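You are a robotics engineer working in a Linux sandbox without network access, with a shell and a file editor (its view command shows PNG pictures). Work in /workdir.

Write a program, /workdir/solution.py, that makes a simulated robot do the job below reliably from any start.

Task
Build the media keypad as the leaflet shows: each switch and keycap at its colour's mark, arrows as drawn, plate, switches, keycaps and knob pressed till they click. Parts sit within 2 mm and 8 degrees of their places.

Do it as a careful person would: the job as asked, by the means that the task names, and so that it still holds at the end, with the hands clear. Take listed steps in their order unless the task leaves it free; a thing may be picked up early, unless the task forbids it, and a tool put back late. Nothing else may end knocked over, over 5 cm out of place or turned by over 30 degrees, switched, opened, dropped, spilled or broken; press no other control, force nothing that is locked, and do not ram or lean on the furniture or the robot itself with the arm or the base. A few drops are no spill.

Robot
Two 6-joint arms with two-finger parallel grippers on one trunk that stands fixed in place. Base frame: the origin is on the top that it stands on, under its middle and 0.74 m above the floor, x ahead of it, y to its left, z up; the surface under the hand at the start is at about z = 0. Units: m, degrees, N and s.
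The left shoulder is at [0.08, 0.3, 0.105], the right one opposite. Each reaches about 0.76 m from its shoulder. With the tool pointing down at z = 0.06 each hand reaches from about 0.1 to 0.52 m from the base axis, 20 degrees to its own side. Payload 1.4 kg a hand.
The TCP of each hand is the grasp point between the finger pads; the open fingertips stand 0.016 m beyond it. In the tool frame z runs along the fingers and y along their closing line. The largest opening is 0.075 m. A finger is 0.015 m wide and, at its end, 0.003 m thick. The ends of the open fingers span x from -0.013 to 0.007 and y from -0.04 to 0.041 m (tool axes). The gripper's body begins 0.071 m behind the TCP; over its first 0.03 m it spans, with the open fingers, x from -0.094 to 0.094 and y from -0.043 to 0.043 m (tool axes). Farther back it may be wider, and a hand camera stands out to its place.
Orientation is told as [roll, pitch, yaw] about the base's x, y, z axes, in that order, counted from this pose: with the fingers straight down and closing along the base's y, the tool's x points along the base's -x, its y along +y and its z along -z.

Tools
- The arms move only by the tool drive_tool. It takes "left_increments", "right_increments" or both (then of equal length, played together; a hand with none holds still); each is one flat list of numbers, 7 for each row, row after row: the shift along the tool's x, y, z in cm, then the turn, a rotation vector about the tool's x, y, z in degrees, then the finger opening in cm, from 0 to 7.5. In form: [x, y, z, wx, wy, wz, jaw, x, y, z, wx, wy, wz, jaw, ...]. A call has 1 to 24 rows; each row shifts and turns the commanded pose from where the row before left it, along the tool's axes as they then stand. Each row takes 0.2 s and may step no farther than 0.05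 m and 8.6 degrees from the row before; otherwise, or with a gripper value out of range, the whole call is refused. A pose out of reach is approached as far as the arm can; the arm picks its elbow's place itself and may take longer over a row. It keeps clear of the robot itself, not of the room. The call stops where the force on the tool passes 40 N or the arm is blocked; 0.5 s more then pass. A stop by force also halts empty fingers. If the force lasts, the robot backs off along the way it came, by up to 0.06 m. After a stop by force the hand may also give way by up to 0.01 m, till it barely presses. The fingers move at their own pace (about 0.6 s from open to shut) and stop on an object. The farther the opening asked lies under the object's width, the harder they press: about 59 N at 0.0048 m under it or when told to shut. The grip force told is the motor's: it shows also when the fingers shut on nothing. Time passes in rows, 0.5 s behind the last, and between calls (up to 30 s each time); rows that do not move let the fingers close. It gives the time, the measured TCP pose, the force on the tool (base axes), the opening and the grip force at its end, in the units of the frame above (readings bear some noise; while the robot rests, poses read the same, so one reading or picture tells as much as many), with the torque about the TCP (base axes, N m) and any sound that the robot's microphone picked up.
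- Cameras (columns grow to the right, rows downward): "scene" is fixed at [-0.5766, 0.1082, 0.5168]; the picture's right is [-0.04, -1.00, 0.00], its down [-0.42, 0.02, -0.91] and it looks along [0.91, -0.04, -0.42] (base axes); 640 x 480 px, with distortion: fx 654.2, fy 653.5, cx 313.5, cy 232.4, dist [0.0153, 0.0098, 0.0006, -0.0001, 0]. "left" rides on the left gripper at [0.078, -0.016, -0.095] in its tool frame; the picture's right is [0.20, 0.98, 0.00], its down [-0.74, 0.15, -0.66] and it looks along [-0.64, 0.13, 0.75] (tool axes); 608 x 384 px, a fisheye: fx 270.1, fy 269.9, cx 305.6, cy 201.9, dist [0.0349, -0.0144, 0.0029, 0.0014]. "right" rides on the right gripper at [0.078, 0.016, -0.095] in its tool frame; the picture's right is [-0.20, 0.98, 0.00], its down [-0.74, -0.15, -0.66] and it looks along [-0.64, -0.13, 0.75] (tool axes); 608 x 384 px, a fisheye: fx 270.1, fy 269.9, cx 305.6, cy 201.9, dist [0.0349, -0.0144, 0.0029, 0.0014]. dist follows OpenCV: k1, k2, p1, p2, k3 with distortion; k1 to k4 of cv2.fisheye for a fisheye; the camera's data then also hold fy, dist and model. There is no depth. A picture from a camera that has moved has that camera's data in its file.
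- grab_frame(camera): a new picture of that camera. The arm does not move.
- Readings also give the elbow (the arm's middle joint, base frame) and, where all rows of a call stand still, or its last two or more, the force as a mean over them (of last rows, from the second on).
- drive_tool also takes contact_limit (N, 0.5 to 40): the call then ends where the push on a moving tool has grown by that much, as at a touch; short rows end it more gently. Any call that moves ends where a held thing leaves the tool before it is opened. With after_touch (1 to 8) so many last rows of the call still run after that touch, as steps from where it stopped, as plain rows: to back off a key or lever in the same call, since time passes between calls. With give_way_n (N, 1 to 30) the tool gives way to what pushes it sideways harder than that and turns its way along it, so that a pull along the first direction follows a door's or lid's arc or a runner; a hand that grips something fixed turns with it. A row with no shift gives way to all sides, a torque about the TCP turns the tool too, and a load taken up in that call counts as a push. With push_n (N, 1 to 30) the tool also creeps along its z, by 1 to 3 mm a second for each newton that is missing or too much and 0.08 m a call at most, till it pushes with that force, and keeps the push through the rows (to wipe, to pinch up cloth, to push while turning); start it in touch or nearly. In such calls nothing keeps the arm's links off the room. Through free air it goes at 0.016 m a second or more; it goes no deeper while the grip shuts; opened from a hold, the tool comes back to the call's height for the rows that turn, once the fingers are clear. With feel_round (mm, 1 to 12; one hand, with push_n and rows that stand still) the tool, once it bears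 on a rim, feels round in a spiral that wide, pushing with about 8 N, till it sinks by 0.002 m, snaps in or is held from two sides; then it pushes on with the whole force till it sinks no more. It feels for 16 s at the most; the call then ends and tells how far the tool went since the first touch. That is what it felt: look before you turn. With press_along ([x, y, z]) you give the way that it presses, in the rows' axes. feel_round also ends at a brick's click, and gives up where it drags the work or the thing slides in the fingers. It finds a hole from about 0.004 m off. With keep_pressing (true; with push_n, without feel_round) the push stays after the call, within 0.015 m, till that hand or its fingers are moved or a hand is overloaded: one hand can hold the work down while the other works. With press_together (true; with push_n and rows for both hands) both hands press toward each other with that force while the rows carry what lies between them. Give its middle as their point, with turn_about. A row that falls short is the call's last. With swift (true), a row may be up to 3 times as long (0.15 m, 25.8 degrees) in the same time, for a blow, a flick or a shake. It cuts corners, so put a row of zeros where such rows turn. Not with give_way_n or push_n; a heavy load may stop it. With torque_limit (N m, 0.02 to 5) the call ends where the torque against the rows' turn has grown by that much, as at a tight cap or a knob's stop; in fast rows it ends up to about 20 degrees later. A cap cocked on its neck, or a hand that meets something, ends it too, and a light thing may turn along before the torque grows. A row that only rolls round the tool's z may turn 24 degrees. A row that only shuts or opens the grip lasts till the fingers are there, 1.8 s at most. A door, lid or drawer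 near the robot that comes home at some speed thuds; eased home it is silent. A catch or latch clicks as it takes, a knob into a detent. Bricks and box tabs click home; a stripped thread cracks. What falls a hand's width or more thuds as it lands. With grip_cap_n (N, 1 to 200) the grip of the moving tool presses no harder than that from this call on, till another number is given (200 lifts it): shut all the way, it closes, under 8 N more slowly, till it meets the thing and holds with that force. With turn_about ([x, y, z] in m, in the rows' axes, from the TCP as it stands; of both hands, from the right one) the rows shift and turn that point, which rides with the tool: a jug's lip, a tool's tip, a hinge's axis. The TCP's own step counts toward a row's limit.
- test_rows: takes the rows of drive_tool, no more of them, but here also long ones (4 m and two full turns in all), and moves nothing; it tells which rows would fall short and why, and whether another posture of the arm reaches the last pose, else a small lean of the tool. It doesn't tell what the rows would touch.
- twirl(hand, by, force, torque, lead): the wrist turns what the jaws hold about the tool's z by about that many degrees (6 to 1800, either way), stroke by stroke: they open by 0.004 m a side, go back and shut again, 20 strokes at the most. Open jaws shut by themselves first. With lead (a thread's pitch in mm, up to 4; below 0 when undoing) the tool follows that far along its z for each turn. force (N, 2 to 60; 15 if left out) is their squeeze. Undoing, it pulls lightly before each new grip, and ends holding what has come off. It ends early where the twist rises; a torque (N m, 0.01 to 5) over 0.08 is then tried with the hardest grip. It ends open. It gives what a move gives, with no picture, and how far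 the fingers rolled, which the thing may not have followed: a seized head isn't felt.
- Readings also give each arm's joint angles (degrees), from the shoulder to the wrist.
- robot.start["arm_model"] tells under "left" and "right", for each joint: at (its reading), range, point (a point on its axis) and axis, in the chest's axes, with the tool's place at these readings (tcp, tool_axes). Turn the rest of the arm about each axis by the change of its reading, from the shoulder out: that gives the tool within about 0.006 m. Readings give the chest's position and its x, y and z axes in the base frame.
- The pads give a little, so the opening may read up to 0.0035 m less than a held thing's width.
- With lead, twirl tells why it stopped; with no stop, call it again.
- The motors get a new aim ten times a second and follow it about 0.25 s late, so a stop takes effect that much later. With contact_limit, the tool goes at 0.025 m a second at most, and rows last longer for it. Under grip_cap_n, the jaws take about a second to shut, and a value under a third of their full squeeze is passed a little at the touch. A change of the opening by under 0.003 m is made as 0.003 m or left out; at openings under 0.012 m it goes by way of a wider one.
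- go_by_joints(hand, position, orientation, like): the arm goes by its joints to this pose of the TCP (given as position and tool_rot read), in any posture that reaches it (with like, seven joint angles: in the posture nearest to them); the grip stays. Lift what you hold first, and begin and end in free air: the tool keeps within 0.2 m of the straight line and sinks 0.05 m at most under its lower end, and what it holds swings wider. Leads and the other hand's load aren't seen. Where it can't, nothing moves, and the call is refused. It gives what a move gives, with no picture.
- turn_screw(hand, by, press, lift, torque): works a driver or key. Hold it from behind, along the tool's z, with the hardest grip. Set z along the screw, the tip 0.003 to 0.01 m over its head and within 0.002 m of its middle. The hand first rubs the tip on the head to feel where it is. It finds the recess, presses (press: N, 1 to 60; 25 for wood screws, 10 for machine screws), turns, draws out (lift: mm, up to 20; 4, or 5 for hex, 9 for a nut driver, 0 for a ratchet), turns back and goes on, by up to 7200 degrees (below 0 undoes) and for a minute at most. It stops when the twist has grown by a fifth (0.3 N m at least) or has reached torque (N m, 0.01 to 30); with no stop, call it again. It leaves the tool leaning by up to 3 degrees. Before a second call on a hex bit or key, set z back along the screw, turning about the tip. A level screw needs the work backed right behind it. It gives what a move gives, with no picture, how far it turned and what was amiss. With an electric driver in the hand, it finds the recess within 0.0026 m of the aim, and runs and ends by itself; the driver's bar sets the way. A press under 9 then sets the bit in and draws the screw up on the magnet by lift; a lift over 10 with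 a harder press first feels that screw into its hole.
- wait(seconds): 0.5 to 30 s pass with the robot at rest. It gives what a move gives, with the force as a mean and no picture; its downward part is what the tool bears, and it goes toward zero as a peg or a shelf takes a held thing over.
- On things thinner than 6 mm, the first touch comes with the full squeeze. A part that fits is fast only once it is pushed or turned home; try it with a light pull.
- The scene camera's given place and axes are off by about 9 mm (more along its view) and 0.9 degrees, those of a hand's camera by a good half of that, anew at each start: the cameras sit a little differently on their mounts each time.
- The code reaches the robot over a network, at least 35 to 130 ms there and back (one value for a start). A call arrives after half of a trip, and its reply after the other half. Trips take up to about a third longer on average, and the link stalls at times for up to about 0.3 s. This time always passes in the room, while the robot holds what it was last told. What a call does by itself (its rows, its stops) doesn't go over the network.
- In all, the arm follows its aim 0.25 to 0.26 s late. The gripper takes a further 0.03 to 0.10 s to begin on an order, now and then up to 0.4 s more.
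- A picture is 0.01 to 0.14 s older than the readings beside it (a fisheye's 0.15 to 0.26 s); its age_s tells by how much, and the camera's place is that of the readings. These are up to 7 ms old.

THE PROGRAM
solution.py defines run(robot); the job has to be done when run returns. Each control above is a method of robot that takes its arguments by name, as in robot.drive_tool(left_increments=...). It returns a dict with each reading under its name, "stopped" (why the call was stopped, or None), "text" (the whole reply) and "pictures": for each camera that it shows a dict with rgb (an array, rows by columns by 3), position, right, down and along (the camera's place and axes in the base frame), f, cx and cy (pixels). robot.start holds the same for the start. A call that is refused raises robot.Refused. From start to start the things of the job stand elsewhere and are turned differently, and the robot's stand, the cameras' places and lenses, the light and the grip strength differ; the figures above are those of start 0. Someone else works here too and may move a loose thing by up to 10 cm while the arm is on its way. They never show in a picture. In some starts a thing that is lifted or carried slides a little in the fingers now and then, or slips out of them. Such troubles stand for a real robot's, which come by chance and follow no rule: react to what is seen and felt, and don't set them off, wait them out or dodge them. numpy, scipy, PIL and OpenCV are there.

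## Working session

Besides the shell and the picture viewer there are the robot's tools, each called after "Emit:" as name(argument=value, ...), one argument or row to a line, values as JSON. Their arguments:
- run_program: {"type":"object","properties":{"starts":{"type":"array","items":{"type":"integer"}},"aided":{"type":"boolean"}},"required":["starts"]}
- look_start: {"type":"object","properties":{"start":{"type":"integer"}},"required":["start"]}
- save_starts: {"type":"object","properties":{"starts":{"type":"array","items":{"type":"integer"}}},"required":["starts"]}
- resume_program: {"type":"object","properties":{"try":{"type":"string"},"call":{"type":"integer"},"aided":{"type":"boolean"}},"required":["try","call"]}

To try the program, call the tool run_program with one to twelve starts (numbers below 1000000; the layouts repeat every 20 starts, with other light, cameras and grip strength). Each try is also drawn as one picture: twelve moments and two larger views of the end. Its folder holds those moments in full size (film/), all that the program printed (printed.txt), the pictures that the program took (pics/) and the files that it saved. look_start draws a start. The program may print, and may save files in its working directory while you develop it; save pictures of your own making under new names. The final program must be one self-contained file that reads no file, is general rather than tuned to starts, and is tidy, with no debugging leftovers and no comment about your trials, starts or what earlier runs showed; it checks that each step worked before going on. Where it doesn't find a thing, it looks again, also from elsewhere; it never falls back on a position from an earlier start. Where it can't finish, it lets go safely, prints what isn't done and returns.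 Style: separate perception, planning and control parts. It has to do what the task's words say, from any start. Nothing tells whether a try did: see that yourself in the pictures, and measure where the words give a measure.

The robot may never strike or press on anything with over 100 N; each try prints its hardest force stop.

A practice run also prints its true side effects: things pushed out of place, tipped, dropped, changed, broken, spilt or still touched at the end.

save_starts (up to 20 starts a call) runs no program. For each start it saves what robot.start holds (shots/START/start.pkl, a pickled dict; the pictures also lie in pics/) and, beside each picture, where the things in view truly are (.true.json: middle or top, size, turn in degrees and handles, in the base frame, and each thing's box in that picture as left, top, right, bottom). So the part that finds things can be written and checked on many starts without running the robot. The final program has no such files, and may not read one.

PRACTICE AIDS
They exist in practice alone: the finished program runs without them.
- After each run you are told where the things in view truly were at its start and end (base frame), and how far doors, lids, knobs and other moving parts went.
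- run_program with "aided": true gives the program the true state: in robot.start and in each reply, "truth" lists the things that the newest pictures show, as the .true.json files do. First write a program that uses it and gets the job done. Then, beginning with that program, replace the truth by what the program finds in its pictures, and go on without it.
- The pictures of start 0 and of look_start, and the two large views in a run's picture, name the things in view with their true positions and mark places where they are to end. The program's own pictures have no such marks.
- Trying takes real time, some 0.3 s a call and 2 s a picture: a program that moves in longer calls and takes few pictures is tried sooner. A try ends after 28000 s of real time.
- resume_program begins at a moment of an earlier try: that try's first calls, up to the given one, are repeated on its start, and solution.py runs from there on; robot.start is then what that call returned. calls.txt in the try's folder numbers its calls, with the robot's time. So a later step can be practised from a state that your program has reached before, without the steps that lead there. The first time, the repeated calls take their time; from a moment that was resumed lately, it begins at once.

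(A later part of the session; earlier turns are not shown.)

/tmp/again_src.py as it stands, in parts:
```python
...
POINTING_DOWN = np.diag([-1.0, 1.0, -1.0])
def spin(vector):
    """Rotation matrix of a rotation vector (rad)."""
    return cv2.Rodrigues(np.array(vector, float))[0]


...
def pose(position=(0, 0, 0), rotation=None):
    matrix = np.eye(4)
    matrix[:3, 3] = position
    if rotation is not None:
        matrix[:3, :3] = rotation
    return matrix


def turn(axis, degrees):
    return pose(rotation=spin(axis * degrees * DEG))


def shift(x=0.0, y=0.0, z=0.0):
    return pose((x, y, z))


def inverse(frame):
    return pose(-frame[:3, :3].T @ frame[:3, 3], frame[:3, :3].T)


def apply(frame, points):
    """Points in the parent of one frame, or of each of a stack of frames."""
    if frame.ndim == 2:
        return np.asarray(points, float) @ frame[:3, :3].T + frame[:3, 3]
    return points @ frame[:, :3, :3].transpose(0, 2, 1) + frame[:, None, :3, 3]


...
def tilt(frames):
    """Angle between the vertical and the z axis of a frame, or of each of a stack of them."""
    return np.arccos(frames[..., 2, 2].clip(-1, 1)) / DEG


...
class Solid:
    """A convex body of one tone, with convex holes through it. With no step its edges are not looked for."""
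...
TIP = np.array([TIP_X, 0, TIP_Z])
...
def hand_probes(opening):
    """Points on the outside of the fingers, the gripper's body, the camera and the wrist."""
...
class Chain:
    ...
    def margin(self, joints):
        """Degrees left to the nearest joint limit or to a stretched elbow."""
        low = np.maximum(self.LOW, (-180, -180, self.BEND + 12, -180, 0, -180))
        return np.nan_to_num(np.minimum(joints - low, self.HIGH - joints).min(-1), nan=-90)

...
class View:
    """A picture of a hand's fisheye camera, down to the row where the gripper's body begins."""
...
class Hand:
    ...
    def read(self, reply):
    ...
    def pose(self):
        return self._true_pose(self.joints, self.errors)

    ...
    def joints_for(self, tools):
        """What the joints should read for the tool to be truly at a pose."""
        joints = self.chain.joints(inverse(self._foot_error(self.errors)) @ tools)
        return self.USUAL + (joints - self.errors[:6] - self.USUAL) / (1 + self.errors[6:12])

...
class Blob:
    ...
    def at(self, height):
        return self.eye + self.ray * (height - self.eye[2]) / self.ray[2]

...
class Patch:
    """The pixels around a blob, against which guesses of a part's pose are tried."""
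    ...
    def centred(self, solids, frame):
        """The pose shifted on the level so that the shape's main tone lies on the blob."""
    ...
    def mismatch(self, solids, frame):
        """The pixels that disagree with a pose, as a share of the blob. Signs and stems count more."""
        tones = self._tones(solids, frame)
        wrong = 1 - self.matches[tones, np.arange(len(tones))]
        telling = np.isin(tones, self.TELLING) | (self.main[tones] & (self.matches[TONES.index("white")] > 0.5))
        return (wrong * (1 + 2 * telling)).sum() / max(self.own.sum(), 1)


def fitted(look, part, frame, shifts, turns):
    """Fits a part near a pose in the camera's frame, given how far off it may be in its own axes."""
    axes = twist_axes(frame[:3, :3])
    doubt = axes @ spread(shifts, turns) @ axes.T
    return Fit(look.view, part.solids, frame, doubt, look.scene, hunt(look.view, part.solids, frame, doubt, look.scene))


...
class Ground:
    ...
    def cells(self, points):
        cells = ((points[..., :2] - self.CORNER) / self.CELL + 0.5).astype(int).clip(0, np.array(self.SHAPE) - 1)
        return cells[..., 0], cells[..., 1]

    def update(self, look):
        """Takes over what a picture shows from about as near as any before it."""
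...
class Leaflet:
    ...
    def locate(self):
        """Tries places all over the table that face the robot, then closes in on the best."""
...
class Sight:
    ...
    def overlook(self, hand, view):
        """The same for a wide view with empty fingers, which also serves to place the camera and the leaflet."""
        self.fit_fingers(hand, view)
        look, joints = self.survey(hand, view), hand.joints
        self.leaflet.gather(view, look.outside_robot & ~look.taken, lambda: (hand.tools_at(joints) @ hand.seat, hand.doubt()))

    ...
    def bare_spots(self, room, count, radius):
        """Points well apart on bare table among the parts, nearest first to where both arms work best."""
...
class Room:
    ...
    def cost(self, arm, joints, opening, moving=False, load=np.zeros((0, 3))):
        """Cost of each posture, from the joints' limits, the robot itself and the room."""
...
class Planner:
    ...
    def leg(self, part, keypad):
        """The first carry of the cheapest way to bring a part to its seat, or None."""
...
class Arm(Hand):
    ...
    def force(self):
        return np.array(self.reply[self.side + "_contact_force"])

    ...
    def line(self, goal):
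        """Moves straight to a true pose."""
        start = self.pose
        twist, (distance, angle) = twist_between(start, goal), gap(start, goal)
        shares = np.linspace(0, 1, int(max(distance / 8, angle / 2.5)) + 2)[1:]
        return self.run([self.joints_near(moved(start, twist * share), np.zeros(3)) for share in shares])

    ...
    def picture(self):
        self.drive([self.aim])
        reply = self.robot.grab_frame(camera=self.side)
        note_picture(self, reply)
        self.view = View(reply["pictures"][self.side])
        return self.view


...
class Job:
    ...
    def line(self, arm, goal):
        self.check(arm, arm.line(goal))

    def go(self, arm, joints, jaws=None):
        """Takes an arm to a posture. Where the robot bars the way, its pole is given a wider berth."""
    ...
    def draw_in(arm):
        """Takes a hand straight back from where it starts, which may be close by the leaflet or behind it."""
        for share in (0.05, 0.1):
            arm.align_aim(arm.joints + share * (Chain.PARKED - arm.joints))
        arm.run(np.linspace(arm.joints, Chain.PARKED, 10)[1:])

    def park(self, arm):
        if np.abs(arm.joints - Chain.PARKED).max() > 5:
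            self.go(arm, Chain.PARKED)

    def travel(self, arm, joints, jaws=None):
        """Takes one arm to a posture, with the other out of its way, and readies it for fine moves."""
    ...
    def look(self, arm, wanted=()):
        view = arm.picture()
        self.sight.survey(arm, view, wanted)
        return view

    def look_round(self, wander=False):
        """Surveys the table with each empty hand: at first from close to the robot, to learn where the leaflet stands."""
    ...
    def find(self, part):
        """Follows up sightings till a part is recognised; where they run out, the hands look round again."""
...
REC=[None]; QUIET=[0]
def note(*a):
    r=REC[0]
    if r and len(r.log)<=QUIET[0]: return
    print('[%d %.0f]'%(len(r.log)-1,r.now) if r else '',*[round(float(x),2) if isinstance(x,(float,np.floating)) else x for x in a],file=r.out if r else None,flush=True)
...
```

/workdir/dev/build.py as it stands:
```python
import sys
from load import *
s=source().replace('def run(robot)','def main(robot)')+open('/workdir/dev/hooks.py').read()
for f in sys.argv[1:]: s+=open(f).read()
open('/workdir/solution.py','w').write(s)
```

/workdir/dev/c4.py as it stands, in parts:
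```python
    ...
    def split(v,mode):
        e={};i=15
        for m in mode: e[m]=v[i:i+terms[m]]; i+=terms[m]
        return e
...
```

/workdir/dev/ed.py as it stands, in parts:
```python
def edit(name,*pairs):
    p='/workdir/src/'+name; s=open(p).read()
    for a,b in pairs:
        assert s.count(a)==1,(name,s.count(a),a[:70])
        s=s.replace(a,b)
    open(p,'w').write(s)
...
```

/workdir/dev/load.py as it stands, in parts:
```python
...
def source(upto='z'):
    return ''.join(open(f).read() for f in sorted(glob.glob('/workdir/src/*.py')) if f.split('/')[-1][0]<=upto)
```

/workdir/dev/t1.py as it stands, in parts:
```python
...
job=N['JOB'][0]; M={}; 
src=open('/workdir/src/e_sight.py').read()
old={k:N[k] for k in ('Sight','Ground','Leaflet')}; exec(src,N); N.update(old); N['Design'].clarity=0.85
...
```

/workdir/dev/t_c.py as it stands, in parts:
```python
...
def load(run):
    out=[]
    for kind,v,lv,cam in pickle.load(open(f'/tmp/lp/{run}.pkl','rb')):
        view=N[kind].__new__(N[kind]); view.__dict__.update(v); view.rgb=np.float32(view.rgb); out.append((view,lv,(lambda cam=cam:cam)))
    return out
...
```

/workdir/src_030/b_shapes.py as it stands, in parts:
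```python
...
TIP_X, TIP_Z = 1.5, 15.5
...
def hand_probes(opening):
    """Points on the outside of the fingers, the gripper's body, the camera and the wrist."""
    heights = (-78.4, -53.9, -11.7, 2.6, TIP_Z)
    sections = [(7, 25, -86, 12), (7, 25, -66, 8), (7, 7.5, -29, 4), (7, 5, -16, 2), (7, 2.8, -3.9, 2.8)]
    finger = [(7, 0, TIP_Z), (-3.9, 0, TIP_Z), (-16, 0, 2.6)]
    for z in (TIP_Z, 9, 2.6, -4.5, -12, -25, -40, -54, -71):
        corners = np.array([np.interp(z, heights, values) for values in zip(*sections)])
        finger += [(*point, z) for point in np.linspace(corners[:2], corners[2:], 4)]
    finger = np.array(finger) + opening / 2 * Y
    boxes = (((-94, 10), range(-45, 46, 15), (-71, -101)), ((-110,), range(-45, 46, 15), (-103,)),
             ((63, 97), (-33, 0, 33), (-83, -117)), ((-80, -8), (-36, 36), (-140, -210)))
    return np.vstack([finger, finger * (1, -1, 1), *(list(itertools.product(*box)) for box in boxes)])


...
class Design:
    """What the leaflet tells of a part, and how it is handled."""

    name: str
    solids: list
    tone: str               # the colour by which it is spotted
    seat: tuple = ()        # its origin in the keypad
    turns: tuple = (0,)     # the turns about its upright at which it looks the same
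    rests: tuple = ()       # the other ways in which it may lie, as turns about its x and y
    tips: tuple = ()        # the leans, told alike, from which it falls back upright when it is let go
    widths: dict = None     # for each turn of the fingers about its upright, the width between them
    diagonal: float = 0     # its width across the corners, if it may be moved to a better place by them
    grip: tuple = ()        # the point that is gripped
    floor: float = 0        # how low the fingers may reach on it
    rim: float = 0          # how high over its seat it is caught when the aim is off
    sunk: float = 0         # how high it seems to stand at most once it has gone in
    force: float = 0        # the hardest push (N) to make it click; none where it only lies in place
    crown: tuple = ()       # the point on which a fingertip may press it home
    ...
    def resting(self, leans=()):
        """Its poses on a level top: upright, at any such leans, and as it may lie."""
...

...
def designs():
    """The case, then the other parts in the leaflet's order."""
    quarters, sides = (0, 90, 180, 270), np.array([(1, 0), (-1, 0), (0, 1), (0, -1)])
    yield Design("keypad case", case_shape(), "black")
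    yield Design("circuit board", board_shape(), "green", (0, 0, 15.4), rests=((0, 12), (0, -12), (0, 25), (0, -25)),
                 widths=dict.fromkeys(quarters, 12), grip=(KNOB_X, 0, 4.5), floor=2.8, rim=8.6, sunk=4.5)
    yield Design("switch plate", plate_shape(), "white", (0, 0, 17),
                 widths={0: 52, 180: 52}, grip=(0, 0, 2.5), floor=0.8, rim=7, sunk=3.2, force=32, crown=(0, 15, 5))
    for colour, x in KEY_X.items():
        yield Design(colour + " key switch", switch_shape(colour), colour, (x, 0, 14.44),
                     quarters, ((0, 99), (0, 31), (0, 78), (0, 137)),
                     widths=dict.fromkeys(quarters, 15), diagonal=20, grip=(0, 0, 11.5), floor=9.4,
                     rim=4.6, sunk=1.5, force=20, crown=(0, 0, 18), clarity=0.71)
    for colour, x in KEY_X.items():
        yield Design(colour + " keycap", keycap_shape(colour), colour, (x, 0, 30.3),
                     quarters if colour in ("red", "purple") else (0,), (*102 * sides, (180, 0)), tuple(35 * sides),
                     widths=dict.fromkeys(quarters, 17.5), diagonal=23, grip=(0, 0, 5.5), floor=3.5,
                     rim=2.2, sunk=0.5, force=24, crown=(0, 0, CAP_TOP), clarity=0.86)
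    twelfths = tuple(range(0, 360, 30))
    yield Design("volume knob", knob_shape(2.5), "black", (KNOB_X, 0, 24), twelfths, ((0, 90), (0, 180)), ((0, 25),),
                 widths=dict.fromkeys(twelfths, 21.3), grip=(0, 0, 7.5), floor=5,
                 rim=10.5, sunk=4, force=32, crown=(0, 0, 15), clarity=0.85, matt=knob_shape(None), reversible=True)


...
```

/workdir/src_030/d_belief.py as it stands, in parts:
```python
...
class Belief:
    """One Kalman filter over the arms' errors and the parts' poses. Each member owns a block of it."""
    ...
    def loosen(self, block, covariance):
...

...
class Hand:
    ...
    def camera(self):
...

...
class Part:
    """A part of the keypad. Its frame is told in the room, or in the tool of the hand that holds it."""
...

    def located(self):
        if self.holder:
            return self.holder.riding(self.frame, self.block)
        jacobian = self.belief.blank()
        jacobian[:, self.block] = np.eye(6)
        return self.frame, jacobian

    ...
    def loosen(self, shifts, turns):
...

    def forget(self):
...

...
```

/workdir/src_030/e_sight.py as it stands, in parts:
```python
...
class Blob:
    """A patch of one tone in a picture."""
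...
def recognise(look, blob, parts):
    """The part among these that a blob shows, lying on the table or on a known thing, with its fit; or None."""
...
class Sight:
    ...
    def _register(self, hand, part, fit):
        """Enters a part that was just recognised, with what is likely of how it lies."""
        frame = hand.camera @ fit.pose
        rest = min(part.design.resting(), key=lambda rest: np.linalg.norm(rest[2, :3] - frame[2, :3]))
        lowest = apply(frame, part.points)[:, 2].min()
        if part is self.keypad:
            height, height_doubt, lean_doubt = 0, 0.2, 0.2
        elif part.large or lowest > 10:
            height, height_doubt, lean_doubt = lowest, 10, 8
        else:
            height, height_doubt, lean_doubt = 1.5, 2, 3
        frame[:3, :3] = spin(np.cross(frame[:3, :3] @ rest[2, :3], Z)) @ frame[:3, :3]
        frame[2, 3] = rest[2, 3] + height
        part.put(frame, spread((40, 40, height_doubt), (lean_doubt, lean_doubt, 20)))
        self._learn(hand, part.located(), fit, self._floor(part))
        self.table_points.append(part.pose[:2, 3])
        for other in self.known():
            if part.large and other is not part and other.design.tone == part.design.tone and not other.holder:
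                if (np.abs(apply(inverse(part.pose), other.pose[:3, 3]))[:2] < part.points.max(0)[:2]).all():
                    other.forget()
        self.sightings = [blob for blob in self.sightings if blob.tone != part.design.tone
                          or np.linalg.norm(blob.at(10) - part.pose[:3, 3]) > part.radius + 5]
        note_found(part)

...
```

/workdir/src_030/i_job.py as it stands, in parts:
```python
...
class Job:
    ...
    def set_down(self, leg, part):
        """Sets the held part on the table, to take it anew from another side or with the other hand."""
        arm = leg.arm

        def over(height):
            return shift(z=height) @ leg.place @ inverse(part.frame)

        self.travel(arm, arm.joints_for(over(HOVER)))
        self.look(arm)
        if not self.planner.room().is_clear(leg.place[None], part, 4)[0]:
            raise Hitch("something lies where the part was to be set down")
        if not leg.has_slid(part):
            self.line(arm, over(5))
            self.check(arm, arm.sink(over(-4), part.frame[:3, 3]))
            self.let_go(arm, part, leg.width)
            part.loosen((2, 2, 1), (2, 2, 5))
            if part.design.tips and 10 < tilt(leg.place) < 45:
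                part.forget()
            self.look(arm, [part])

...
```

```bash
cd /workdir/dev; export OMP_NUM_THREADS=1 OPENBLAS_NUM_THREADS=1; (nohup sh -c "python dump.py 030_start145; python dump.py 029_start145; python dump.py 029_start142" > dump1.log 2>&1 &) ; (nohup sh -c "python dump.py 030_start147; python dump.py 029_start143; python dump.py 029_start144" > dump2.log 2>&1 &); cat load.py; cat > t_a.py <<'E'
from load import *
import pickle,glob,numpy as np
N={'__name__':'x'}; exec(source()+open('hooks.py').read(),N); globals().update({k:v for k,v in N.items() if not k.startswith('__')})
for f in sorted(glob.glob('cases_*.pkl')):
    for s in pickle.load(open(f,'rb'))[1]:
        tool=s['tool']; rel=inverse(s['keypad'])@tool
        print(f[6:-4],s['k'],s['name'],'lean %.0f'%tilt(-tool),'x-axis z %.2f'%tool[2,0],'tip',apply(tool,TIP).round(1),'goal z %.1f'%apply(s['goal'],TIP)[2],'tip in keypad',apply(rel,TIP).round(),'open %.0f'%s['opening'],s['force'])
        pts=np.vstack([v for t,v,h,st in s['solids']]); loc=apply(inverse(rel),pts)
        # nearest keypad vertices in tool frame, by how far they are from the model's back edge
        edge=np.interp(loc[:,2],[-103,-101,-71,-70.9,-53.9,-11.7,2.6,15.5],[-110,-94,-94,-80,-66,-29,-16,-3.9])
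        d=edge-loc[:,0]; ok=(np.abs(loc[:,1])<55)&(loc[:,2]>-130)&(loc[:,2]<16)&(loc[:,0]<0)
        if ok.any():
            for i in np.flatnonzero(ok)[np.argsort(d[ok])[[0,6,12]]]: print('      ',loc[i].round(),'gap %.1f'%d[i],'keypad pt',pts[i].round())
E
python t_a.py
```

```text
import glob,sys
def source(upto='z'):
    return ''.join(open(f).read() for f in sorted(glob.glob('/workdir/src/*.py')) if f.split('/')[-1][0]<=upto)
030_start142 745 blue key switch lean 41 x-axis z 0.65 tip [289.5 118.7  13.2] goal z 6.9 tip in keypad [  3. -36.  12.] open 29 [-1.2 -1.3  8.5]
030_start142 1215 yellow keycap lean 33 x-axis z 0.55 tip [225.4  73.9  26. ] goal z 9.1 tip in keypad [  10. -108.   25.] open 31 [ 2.   0.5 10.8]
       [-77. -53. -49.] gap 16.0 keypad pt [58. -4. 34.]
       [-82. -52. -52.] gap 18.0 keypad pt [56.  2. 34.]
       [-83.  21. -49.] gap 21.3 keypad pt [-16.  -3.  32.]
030_start142 1247 yellow keycap lean 28 x-axis z 0.47 tip [222.8  74.8  16.9] goal z 9.8 tip in keypad [   8. -109.   16.] open 31 [-1.2  0.1  6.2]
       [-81. -55. -49.] gap 18.9 keypad pt [58. -4. 34.]
       [-84. -27. -49.] gap 22.6 keypad pt [30. -3. 32.]
       [-87.  42. -50.] gap 24.1 keypad pt [-39.  -3.  32.]
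030_start142 1295 yellow keycap lean 29 x-axis z 0.48 tip [222.9  74.5  17.3] goal z 9.0 tip in keypad [   8. -110.   17.] open 31 [-0.3 -0.4  7. ]
       [-80. -54. -51.] gap 17.3 keypad pt [58. -4. 34.]
       [-86. -54. -54.] gap 20.1 keypad pt [58.  2. 34.]
       [-86.  26. -50.] gap 23.9 keypad pt [-21.  -3.  32.]
030_start144 2059 volume knob lean 45 x-axis z -0.71 tip [344.3  32.3   9.3] goal z 9.8 tip in keypad [-106.  142.   11.] open 35 [ 0.4  0.8 -0.4]
```

```bash
cd /workdir/dev; cat > test_hull.py <<'E'

def build(self):
    for arm in self.arms:
        self.sight.overlook(arm, arm.view); self.draw_in(arm)
    self.sight.leaflet.locate(); self.look_round(); self.find(self.keypad)
    room=self.planner.room(); spots=self.sight.bare_spots(room,24,25)
    for lean in (36,42,48,55,-42,-48,-55):
        best=None
        for sign in (1,-1):
            tools=np.array([shift(*s+8*Z)@turn(Z,yaw)@pose(rotation=POINTING_DOWN)@turn(Y,sign*abs(lean))@shift(*-TIP) for s in spots for yaw in range(0,360,15)])
            if np.sign(tools[0,2,0])!=np.sign(lean): continue
            tools=shift(z=max(0,abs(lean)-42)*2.2)@tools
            for arm in self.arms:
                c=room.cost(arm,arm.joints_for(tools),30)+40*(room.wide[room.ground.cells(apply(tools,hand_probes(50)))].max(1)>0)
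                if best is None or c.min()<best[0]: best=(c.min(),arm,tools[c.argmin()])
        c,arm,tool=best; z0=apply(tool,TIP)[2]
        self.travel(arm,arm.joints_for(shift(z=50)@tool),30); self.look(arm)
        log=[]
        for z in range(int(z0)+30,0,-3):
            arm.line(shift(z=z-z0)@tool); t=apply(arm.pose,TIP)[2]; log.append((z,round(float(t),1),float(arm.force[2])))
            if t-z>6: break
        print('lean',lean,'cost %.0f'%c,'true lean %.1f'%tilt(-arm.pose),log[-5:])
        arm.line(shift(z=60)@tool)
    left,right=self.arms
    self.park(left); self.park(right)
    self.go(left,left.joints_for(shift(300,60,120)@turn(Z,0)@pose(rotation=POINTING_DOWN)),30)
    for p,yaw in (((330,-150,130),-90),((330,-150,130),90)):
        j=right.joints_for(shift(*p)@turn(Z,yaw)@pose(rotation=POINTING_DOWN)@turn(Y,-35))
        if right.chain.margin(j)>0:
            self.go(right,j,75); right.picture(); note('PHOTO')
            _pk.dump((inverse(right.camera)@left.pose,len(REC[0].log)-1),open('photo%d.pkl'%yaw,'wb'))
Job.build=build
E
python build.py test_hull.py
```

```text
(no output)
```

Emit:
run_program(
  starts=[148],
  aided=true,
)

```text
start 148: the program ran to its end; ended at 251 s after 198 calls; force stops 0; side effects: none; picture: runs/031_start148/film.png
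truly, at the start (base frame, m): keypad case middle [0.338, -0.114, 0.012], turned 15.0 degrees; circuit board middle [0.171, 0.061, 0.016], turned 6.0 degrees; switch plate middle [0.366, 0.095, 0.016], turned -83.0 degrees; red key switch middle [0.379, -0.416, 0.014], turned -101.0 degrees; yellow key switch middle [0.302, -0.303, 0.009], turned -97.0 degrees; green key switch middle [0.44, -0.447, 0.009], turned 127.0 degrees; blue key switch middle [0.391, -0.349, 0.014], turned -101.0 degrees; purple key switch middle [0.385, -0.383, 0.014], turned -101.0 degrees; red keycap middle [0.151, -0.228, 0.006], turned 71.0 degrees; yellow keycap middle [0.239, -0.286, 0.006], turned 25.0 degrees; green keycap middle [0.238, -0.193, 0.006], turned 132.0 degrees; blue keycap middle [0.363, -0.537, 0.006], turned 83.0 degrees; purple keycap middle [0.246, -0.416, 0.006], turned -28.0 degrees; volume knob middle [0.398, -0.199, 0.008], turned 101.0 degrees; switch holder middle [0.385, -0.383, 0.004], turned -101.0 degrees; headphones middle [0.63, 0.284, 0.037], turned -102.0 degrees
truly, at the end (base frame, m): keypad case middle [0.338, -0.114, 0.012], turned 15.0 degrees; circuit board middle [0.171, 0.061, 0.016], turned 6.0 degrees; switch plate middle [0.366, 0.095, 0.016], turned -83.0 degrees; red key switch middle [0.379, -0.416, 0.014], turned -101.0 degrees; yellow key switch middle [0.302, -0.303, 0.009], turned -97.0 degrees; green key switch middle [0.44, -0.447, 0.009], turned 127.0 degrees; blue key switch middle [0.391, -0.349, 0.014], turned -101.0 degrees; purple key switch middle [0.385, -0.383, 0.014], turned -101.0 degrees; red keycap middle [0.151, -0.228, 0.006], turned 71.0 degrees; yellow keycap middle [0.239, -0.286, 0.006], turned 25.0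 degrees; green keycap middle [0.238, -0.193, 0.006], turned 132.0 degrees; blue keycap middle [0.363, -0.537, 0.006], turned 83.0 degrees; purple keycap middle [0.246, -0.416, 0.006], turned -28.0 degrees; volume knob middle [0.398, -0.199, 0.008], turned 101.0 degrees; board rest middle [0.258, 0.142, 0.007], turned -77.0 degrees; switch holder middle [0.385, -0.383, 0.004], turned -101.0 degrees
lean 36 cost 0 true lean 36.0 [(14, 13.2, 1.3), (11, 10.4, 0.7), (8, 7.5, 0.8), (5, 5.2, 0.8), (2, 4.7, 2.9)]
lean 42 cost 0 true lean 41.9 [(17, 16.6, 0.8), (14, 13.8, 0.7), (11, 12.2, 3.7), (8, 11.9, 4.2), (5, 11.7, 4.4)]
lean 48 cost 0 true lean 48.0 [(27, 27.8, 0.9), (24, 24.4, 0.4), (21, 23.7, 2.7), (18, 23.6, 4.6), (15, 23.6, 5.2)]
lean 55 cost 0 true lean 55.1 [(42, 42.0, 0.6), (39, 37.3, 2.9), (36, 37.6, 0.3), (33, 37.7, 2.1), (30, 37.5, 5.4)]
lean -42 cost 0 true lean 42.1 [(14, 13.6, 0.8), (11, 10.9, 0.7), (8, 8.3, 0.8), (5, 5.2, 0.0), (2, 3.7, 2.6)]
lean -48 cost 0 true lean 48.0 [(15, 14.5, 0.1), (12, 12.3, 0.4), (9, 8.8, 1.8), (6, 5.8, 1.3), (3, 3.8, 1.8)]
lean -55 cost 0 true lean 54.7 [(15, 15.6, 0.1), (12, 11.2, 3.7), (9, 11.1, 3.8), (6, 10.8, 6.2), (3, 10.0, 7.2)]
Not finished: the circuit board is not mounted; the switch plate is not mounted; the red key switch is not mounted; the yellow key switch is not mounted; the green key switch is not mounted; the blue key switch is not mounted; the purple key switch is not mounted; the red keycap is not mounted; the yellow keycap is not mounted; the green keycap is not mounted; the blue keycap is not mounted; the purple keycap is not mounted; the volume knob is not mounted.
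cpu 16 calls 199
```

```bash
cd /workdir/dev; cat dump1.log dump2.log | cut -c1-80; cat > t_e.py <<'E'
from ed import *
edit('b_shapes.py',
("""    finger = [(7, 0, TIP_Z), (-3.9, 0, TIP_Z), (-16, 0, 2.6)]
""","""    finger = [(7, 0, TIP_Z), (-3.9, 0, TIP_Z), (-16, 0, 2.6), *itertools.product((-90, -77), (2, 12, 22), (-51,))]
"""),
("""             ((63, 97), (-33, 0, 33), (-83, -117)), ((-80, -8), (-36, 36), (-140, -210)))""",
"""             ((63, 88), (-33, 0, 33), (-83,)), ((97,), (-33, 0, 33), (-100, -117)), ((-80, -8), (-36, 36), (-140, -210)))"""),
("((0, 25),),","((0, 25), (0, 110)),"),
("from which it falls back upright when it is let go","from which it tips into one of these when it is let go"))
edit('d_belief.py',('''    def located(self):
''','''    def settled(self, frame):
        """The pose into which it tips about its lowest point, to lie in the nearest way that it can."""
        up = min((rest[2, :3] for rest in self.design.resting()), key=lambda up: np.linalg.norm(up - frame[2, :3]))
        pivot = min(apply(frame, self.points), key=lambda point: point[2])
        return pose(pivot, spin(np.cross(frame[:3, :3] @ up, Z))) @ pose(-pivot) @ frame

    def located(self):
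'''))
edit('e_sight.py',
("""        rest = min(part.design.resting(), key=lambda rest: np.linalg.norm(rest[2, :3] - frame[2, :3]))
        lowest = apply(frame, part.points)[:, 2].min()
""","""        lowest = apply(frame, part.points)[:, 2].min()
"""),
("""        frame[:3, :3] = spin(np.cross(frame[:3, :3] @ rest[2, :3], Z)) @ frame[:3, :3]
        frame[2, 3] = rest[2, 3] + height
""","""        frame = part.settled(frame)
        frame[2, 3] += height - apply(frame, part.points)[:, 2].min()
"""))
edit('i_job.py',
('''            part.loosen((2, 2, 1), (2, 2, 5))
            if part.design.tips and 10 < tilt(leg.place) < 45:
                part.forget()
''','''            part.frame = part.settled(part.frame)
            part.loosen((2, 2, 1), (2, 2, 5))
'''))
E
python t_e.py
cat > rec_eval.py <<'E'
"""evaluates the current recognise() on dumped cases: python rec_eval.py [filter] """
from load import *
import pickle,glob,numpy as np,sys,collections
N={'__name__':'x'}; exec(source()+open('hooks.py').read(),N); globals().update({k:v for k,v in N.items() if not k.startswith('__')})
LAST=[None]; N['note_guesses']=lambda look,blob,results: LAST.__setitem__(0,results)
class L: pass
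belief=Belief(); PARTS={d.name:Part(belief,d) for d in designs()}
def cases(want=lambda c:True):
    for f in sorted(glob.glob('cases_*.pkl')):
        for c in pickle.load(open(f,'rb'))[0]:
            c['run']=f[6:-4]
            if want(c): yield c
def build(c):
    l=L(); l.view=View({**c['pic'],'rgb':cv2.imdecode(c['pic']['rgb'],-1)}); l.camera,l.balance,l.table=c['camera'],c['balance'],c['table']; l.eye=l.camera[:3,3]
    l.scene=[([Solid(t,v,h,st) for t,v,h,st in so],f) for so,f in c['scene']]
    return l,Blob(**c['blob']),[PARTS[n] for n in c['parts']]
def verdict(c,name,frame):
    if name is None: return 'none'
    if name!=c['truth']['name']: return 'other'
    t=c['truth'].get('tilt',0); m=tilt(frame)
    if 'knob' in name: t,m=min(t,180-t),min(m,180-m)
    return 'ok' if abs(t-m)<12 else 'wrong'
if __name__=='__main__':
    want=eval('lambda c,n,t:'+(sys.argv[1] if len(sys.argv)>1 else 'True')); T=collections.Counter()
    for c in cases(lambda c:want(c,c['truth']['name'],c['truth'].get('tilt',0))):
        l,b,p=build(c); r=recognise(l,b,p)
        new=verdict(c,*((r[0].name,l.camera@r[1].pose) if r else (None,None))); old=verdict(c,*(c['old'] or (None,None)))
        T[c['truth']['name'].split()[-1],'up' if c['truth'].get('tilt',0)<15 else 'toppled',old,new]+=1
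        if new!='ok' and len(sys.argv)>2: print(c['run'][6:],c['k'],c['truth']['name'][:14],c['truth'].get('tilt'),old,new,'d%.0f'%b.distance,*['%s %.2f s%.2f t%.0f z%.0f;'%(q.name.split()[-1][:3],f,ft.support,tilt(l.camera@ft.pose),apply(l.camera@ft.pose,q.points)[:,2].min()) for f,q,ft in LAST[0][:7]])
    for k,v in sorted(T.items()): print(*k,v)
E
OMP_NUM_THREADS=1 timeout 570 python rec_eval.py "'cap' in n and t>15 and '142' in c['run'] and c['k']<1330" v
```

```text
art142 1221 yellow keycap 102 wrong wrong d158 key 0.31 s0.98 t167 z2; key 0.31 s0.98 t168 z2; key 0.31 s0.98 t167 z2; key 0.31 s0.98 t168 z2; key 0.45 s0.81 t99 z2; key 0.45 s0.81 t100 z2; key 0.45 s0.81 t100 z2;
art142 1253 yellow keycap 102 wrong wrong d158 key 0.28 s0.91 t174 z2; key 0.29 s0.89 t174 z2; key 0.30 s0.88 t173 z2; key 0.30 s0.88 t174 z2; key 0.58 s0.72 t110 z1; key 0.59 s0.70 t110 z1; key 0.59 s0.70 t110 z1;
art142 1259 yellow keycap 102 none none d150 key 0.47 s0.83 t165 z2; key 0.47 s0.83 t166 z2; key 0.48 s0.81 t166 z2; key 0.49 s0.81 t166 z2; key 0.67 s0.75 t15 z2; key 0.68 s0.70 t12 z3; key 0.70 s0.68 t12 z3;
art142 1326 yellow keycap 102 wrong wrong d160 key 0.31 s0.92 t176 z2; key 0.31 s0.92 t176 z2; key 0.31 s0.92 t176 z2; key 0.32 s0.90 t176 z2; key 0.47 s0.72 t112 z-1; key 0.48 s0.72 t113 z-1; key 0.48 s0.72 t112 z-1;
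keycap toppled none none 1
keycap toppled ok ok 13
keycap toppled wrong wrong 3
```

```bash
cd /workdir/dev; cat dbg.py; cat > t_a.py <<'E'
from rec_eval import *
exec(open('dbg.py').read(),N); ims=[]
for c in cases(lambda c:c['run']=='030_start142' and c['k'] in (1221,1253,1259,1326,1228,1161) and 'cap' in c['truth']['name']):
    l,b,p=build(c); recognise(l,b,p); u,v=b.pixels.mean(0).astype(int); t=c['truth']
    part=PARTS[t['name']]; best=None
    for rest in part.design.resting():
        if abs(tilt(rest)-t['tilt'])>5: continue
        for yaw in range(0,360,15):
            fr=turn(Z,yaw)@rest; mid=apply(fr,(0,0,5.5)); fr[:2,3]+=(b.at(mid[2])-mid)[:2]
            P=Patch(l,b); fr=P.centred(part.solids,inverse(l.camera)@fr); m=P.mismatch(part.solids,fr)
            ft=fitted(l,part,fr,(1.5,1.5,4),(3,3,8)); f=P.mismatch(part.solids,ft.pose)+.6*(1-ft.support)
            if best is None or f<best[0]: best=(f,m,ft)
    print(c['k'],'true-rest best fault %.2f first %.2f sup %.2f tilt %.0f'%(best[0],best[1],best[2].support,tilt(l.camera@best[2].pose)))
    for fits in ([],[LAST[0][0][2]],[best[2]]): ims.append(N['show'](l.view,fits,6,(u-28,v-28,u+28,v+28)))
N['tile'](ims[:18],'/workdir/v/a.png',6)
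E
OMP_NUM_THREADS=1 python t_a.py
```

```text
import pickle
np.set_printoptions(suppress=True,linewidth=200,precision=2)
def show(view,fits,s=3,box=None,gamma=0.7,flip=True):
    im=(255*np.clip(view.rgb[:,:,::-1]/220.,0,1)**gamma).astype(np.uint8)
    if box is None: box=(0,0,608,384)
    im=np.pad(im,((200,200),(200,200),(0,0)))[box[1]+200:box[3]+200,box[0]+200:box[2]+200]
    im=cv2.resize(im,None,fx=s,fy=s,interpolation=cv2.INTER_CUBIC)
    for f in fits:
        if len(f.outline)<6: continue
        px=f.outline.place(f.pose)[0]
        ag=getattr(f,'agrees',np.ones(len(px),bool))
        for p,a in zip(((px-box[:2]+.5)*s-.5),ag):
            cv2.circle(im,tuple(np.round(p*16).astype(int)),16,(0,255,0) if a else (0,0,255),-1,cv2.LINE_AA,4)
    return im[::-1,::-1].copy() if flip else im
def tile(ims,out,cols):
    h=max(i.shape[0] for i in ims); w=max(i.shape[1] for i in ims)
    ims=[np.pad(i,((0,h-i.shape[0]),(0,w-i.shape[1]),(0,0))) for i in ims]
    while len(ims)%cols: ims.append(np.zeros_like(ims[0]))
    cv2.imwrite(out,np.vstack([np.hstack(ims[i:i+cols]) for i in range(0,len(ims),cols)]))
def rep_cam(p):
    U,_,V=np.linalg.svd(np.array([p['right'],p['down'],p['along']]).T); return pose(np.array(p['position'])*1000,U@V)
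def rep_tool(r,s):
    return pose(np.array(r[s+'_position'])*1000,Rotation.from_euler('xyz',r[s+'_tool_rot'],degrees=True).as_matrix()@np.diag([-1.,1,-1]))
1161 true-rest best fault 0.37 first 0.49 sup 0.98 tilt 177
1221 true-rest best fault 0.38 first 0.37 sup 0.99 tilt 102
1228 true-rest best fault 0.28 first 0.56 sup 1.00 tilt 110
1228 true-rest best fault 0.30 first 0.56 sup 0.97 tilt 110
1253 true-rest best fault 0.36 first 0.46 sup 0.84 tilt 99
1259 true-rest best fault 0.37 first 0.35 sup 0.99 tilt 98
1326 true-rest best fault 0.38 first 0.34 sup 0.84 tilt 104
```

View /workdir/v/a.png

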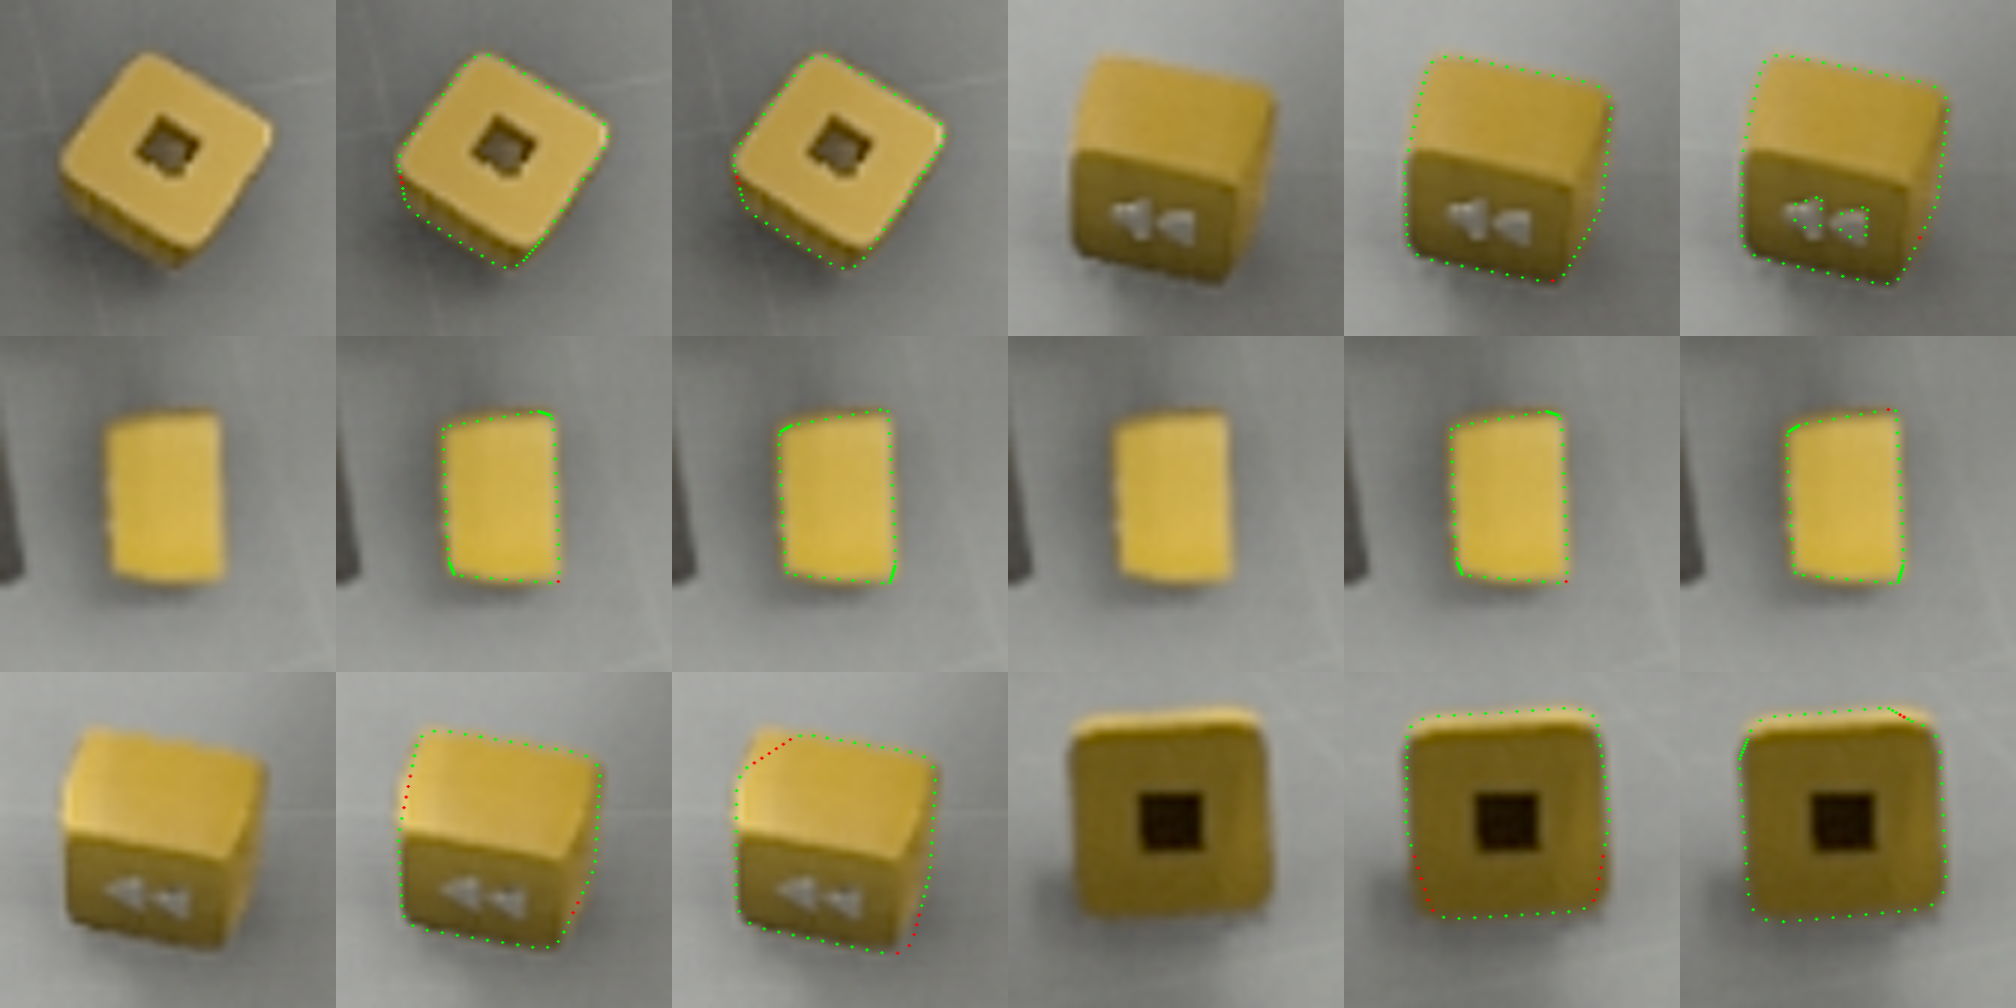

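```bash
cd /workdir; ls; ls dev; wc -l src/*.py; cat dev/dump1.log dev/dump2.log 2>/dev/null | tail; ps aux | grep python | head
```

```text
dev
pics
runs
shots
solution.py
src
src_016
src_018
src_019
src_020
src_022
src_023
src_024
src_025
src_026
src_028
src_030
start0
truth.py
v
G.pkl
ag2.py
again.py
arr.py
b1.py
b2.py
b3.py
b4.py
b5.py
base0.py
base1.py
bias.py
build.py
c1.py
c2.py
c3.py
c4.py
cal.pkl
cal.py
cal2.py
cases_030_start142.pkl
cases_030_start144.pkl
cases_030_start147.pkl
cov.py
crop.py
dbg.py
dump.py
dump1.log
dump2.log
e1.py
e10.py
e11.py
e2.py
e3.py
e4.py
e5.py
e6.py
e7.py
e8.py
e9.py
e_flip.py
ed.py
f1.py
f2.py
f3.py
f4.py
f5.py
f6.py
f7.py
feed.py
ff.py
final.py
fing.pkl
fing_fit.pkl
fing_fit2.pkl
fit0.py
g1.py
geo.py
gm.py
gs.py
hooks.py
hue.py
k1.py
kin.py
lead.py
leaf.py
leaf0.py
leafv.py
load.py
m1.pkl
m1.py
m2.py
mech.py
mont.py
n.sh
obs.pkl
p1.py
parse.py
pk.py
plot.py
raw.py
rec_eval.py
replay.py
rt.py
s1.py
s2.py
s3.py
s4.py
s5.py
s6.py
s7.py
s8.py
sc.pkl
scp.pkl
smoke.py
snaps.py
st.py
sw.py
t1.py
t2.py
t3.py
t4.py
t5.py
t6.py
t7.py
t8.py
t_a.py
t_b.py
t_c.py
t_e.py
test_drag.py
test_hull.py
test_pop.py
tr.py
tune.py
vw.py
x1.py
   190 src/a_geometry.py
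   248 src/b_shapes.py
   220 src/c_view.py
   292 src/d_belief.py
   547 src/e_sight.py
   305 src/f_plan.py
   155 src/h_control.py
   407 src/i_job.py
  2364 total
Trying again: the yellow keycap does not lie as it did.
Trying again: the yellow keycap does not lie as it did.
Trying again: the hand does not get down to the purple keycap.
Trying again: the volume knob has turned in the fingers.
Trying again: the volume knob does not go in.
Trying again: the volume knob does not lie as it did.
Trying again: the volume knob does not lie as it did.
The keypad is built.
cpu 466 calls 2798
030_start147 123 3
agent    14003  0.0  0.1   5260  4240 ?        S    08:42   0:00 sh -c python dump.py 030_start145; python dump.py 029_start145; python dump.py 029_start142
agent    14005  0.0  0.1   5260  4212 ?        S    08:42   0:00 sh -c python dump.py 030_start147; python dump.py 029_start143; python dump.py 029_start144
agent    14120  0.0  0.0   4320  2644 ?        S    08:50   0:00 grep python
```

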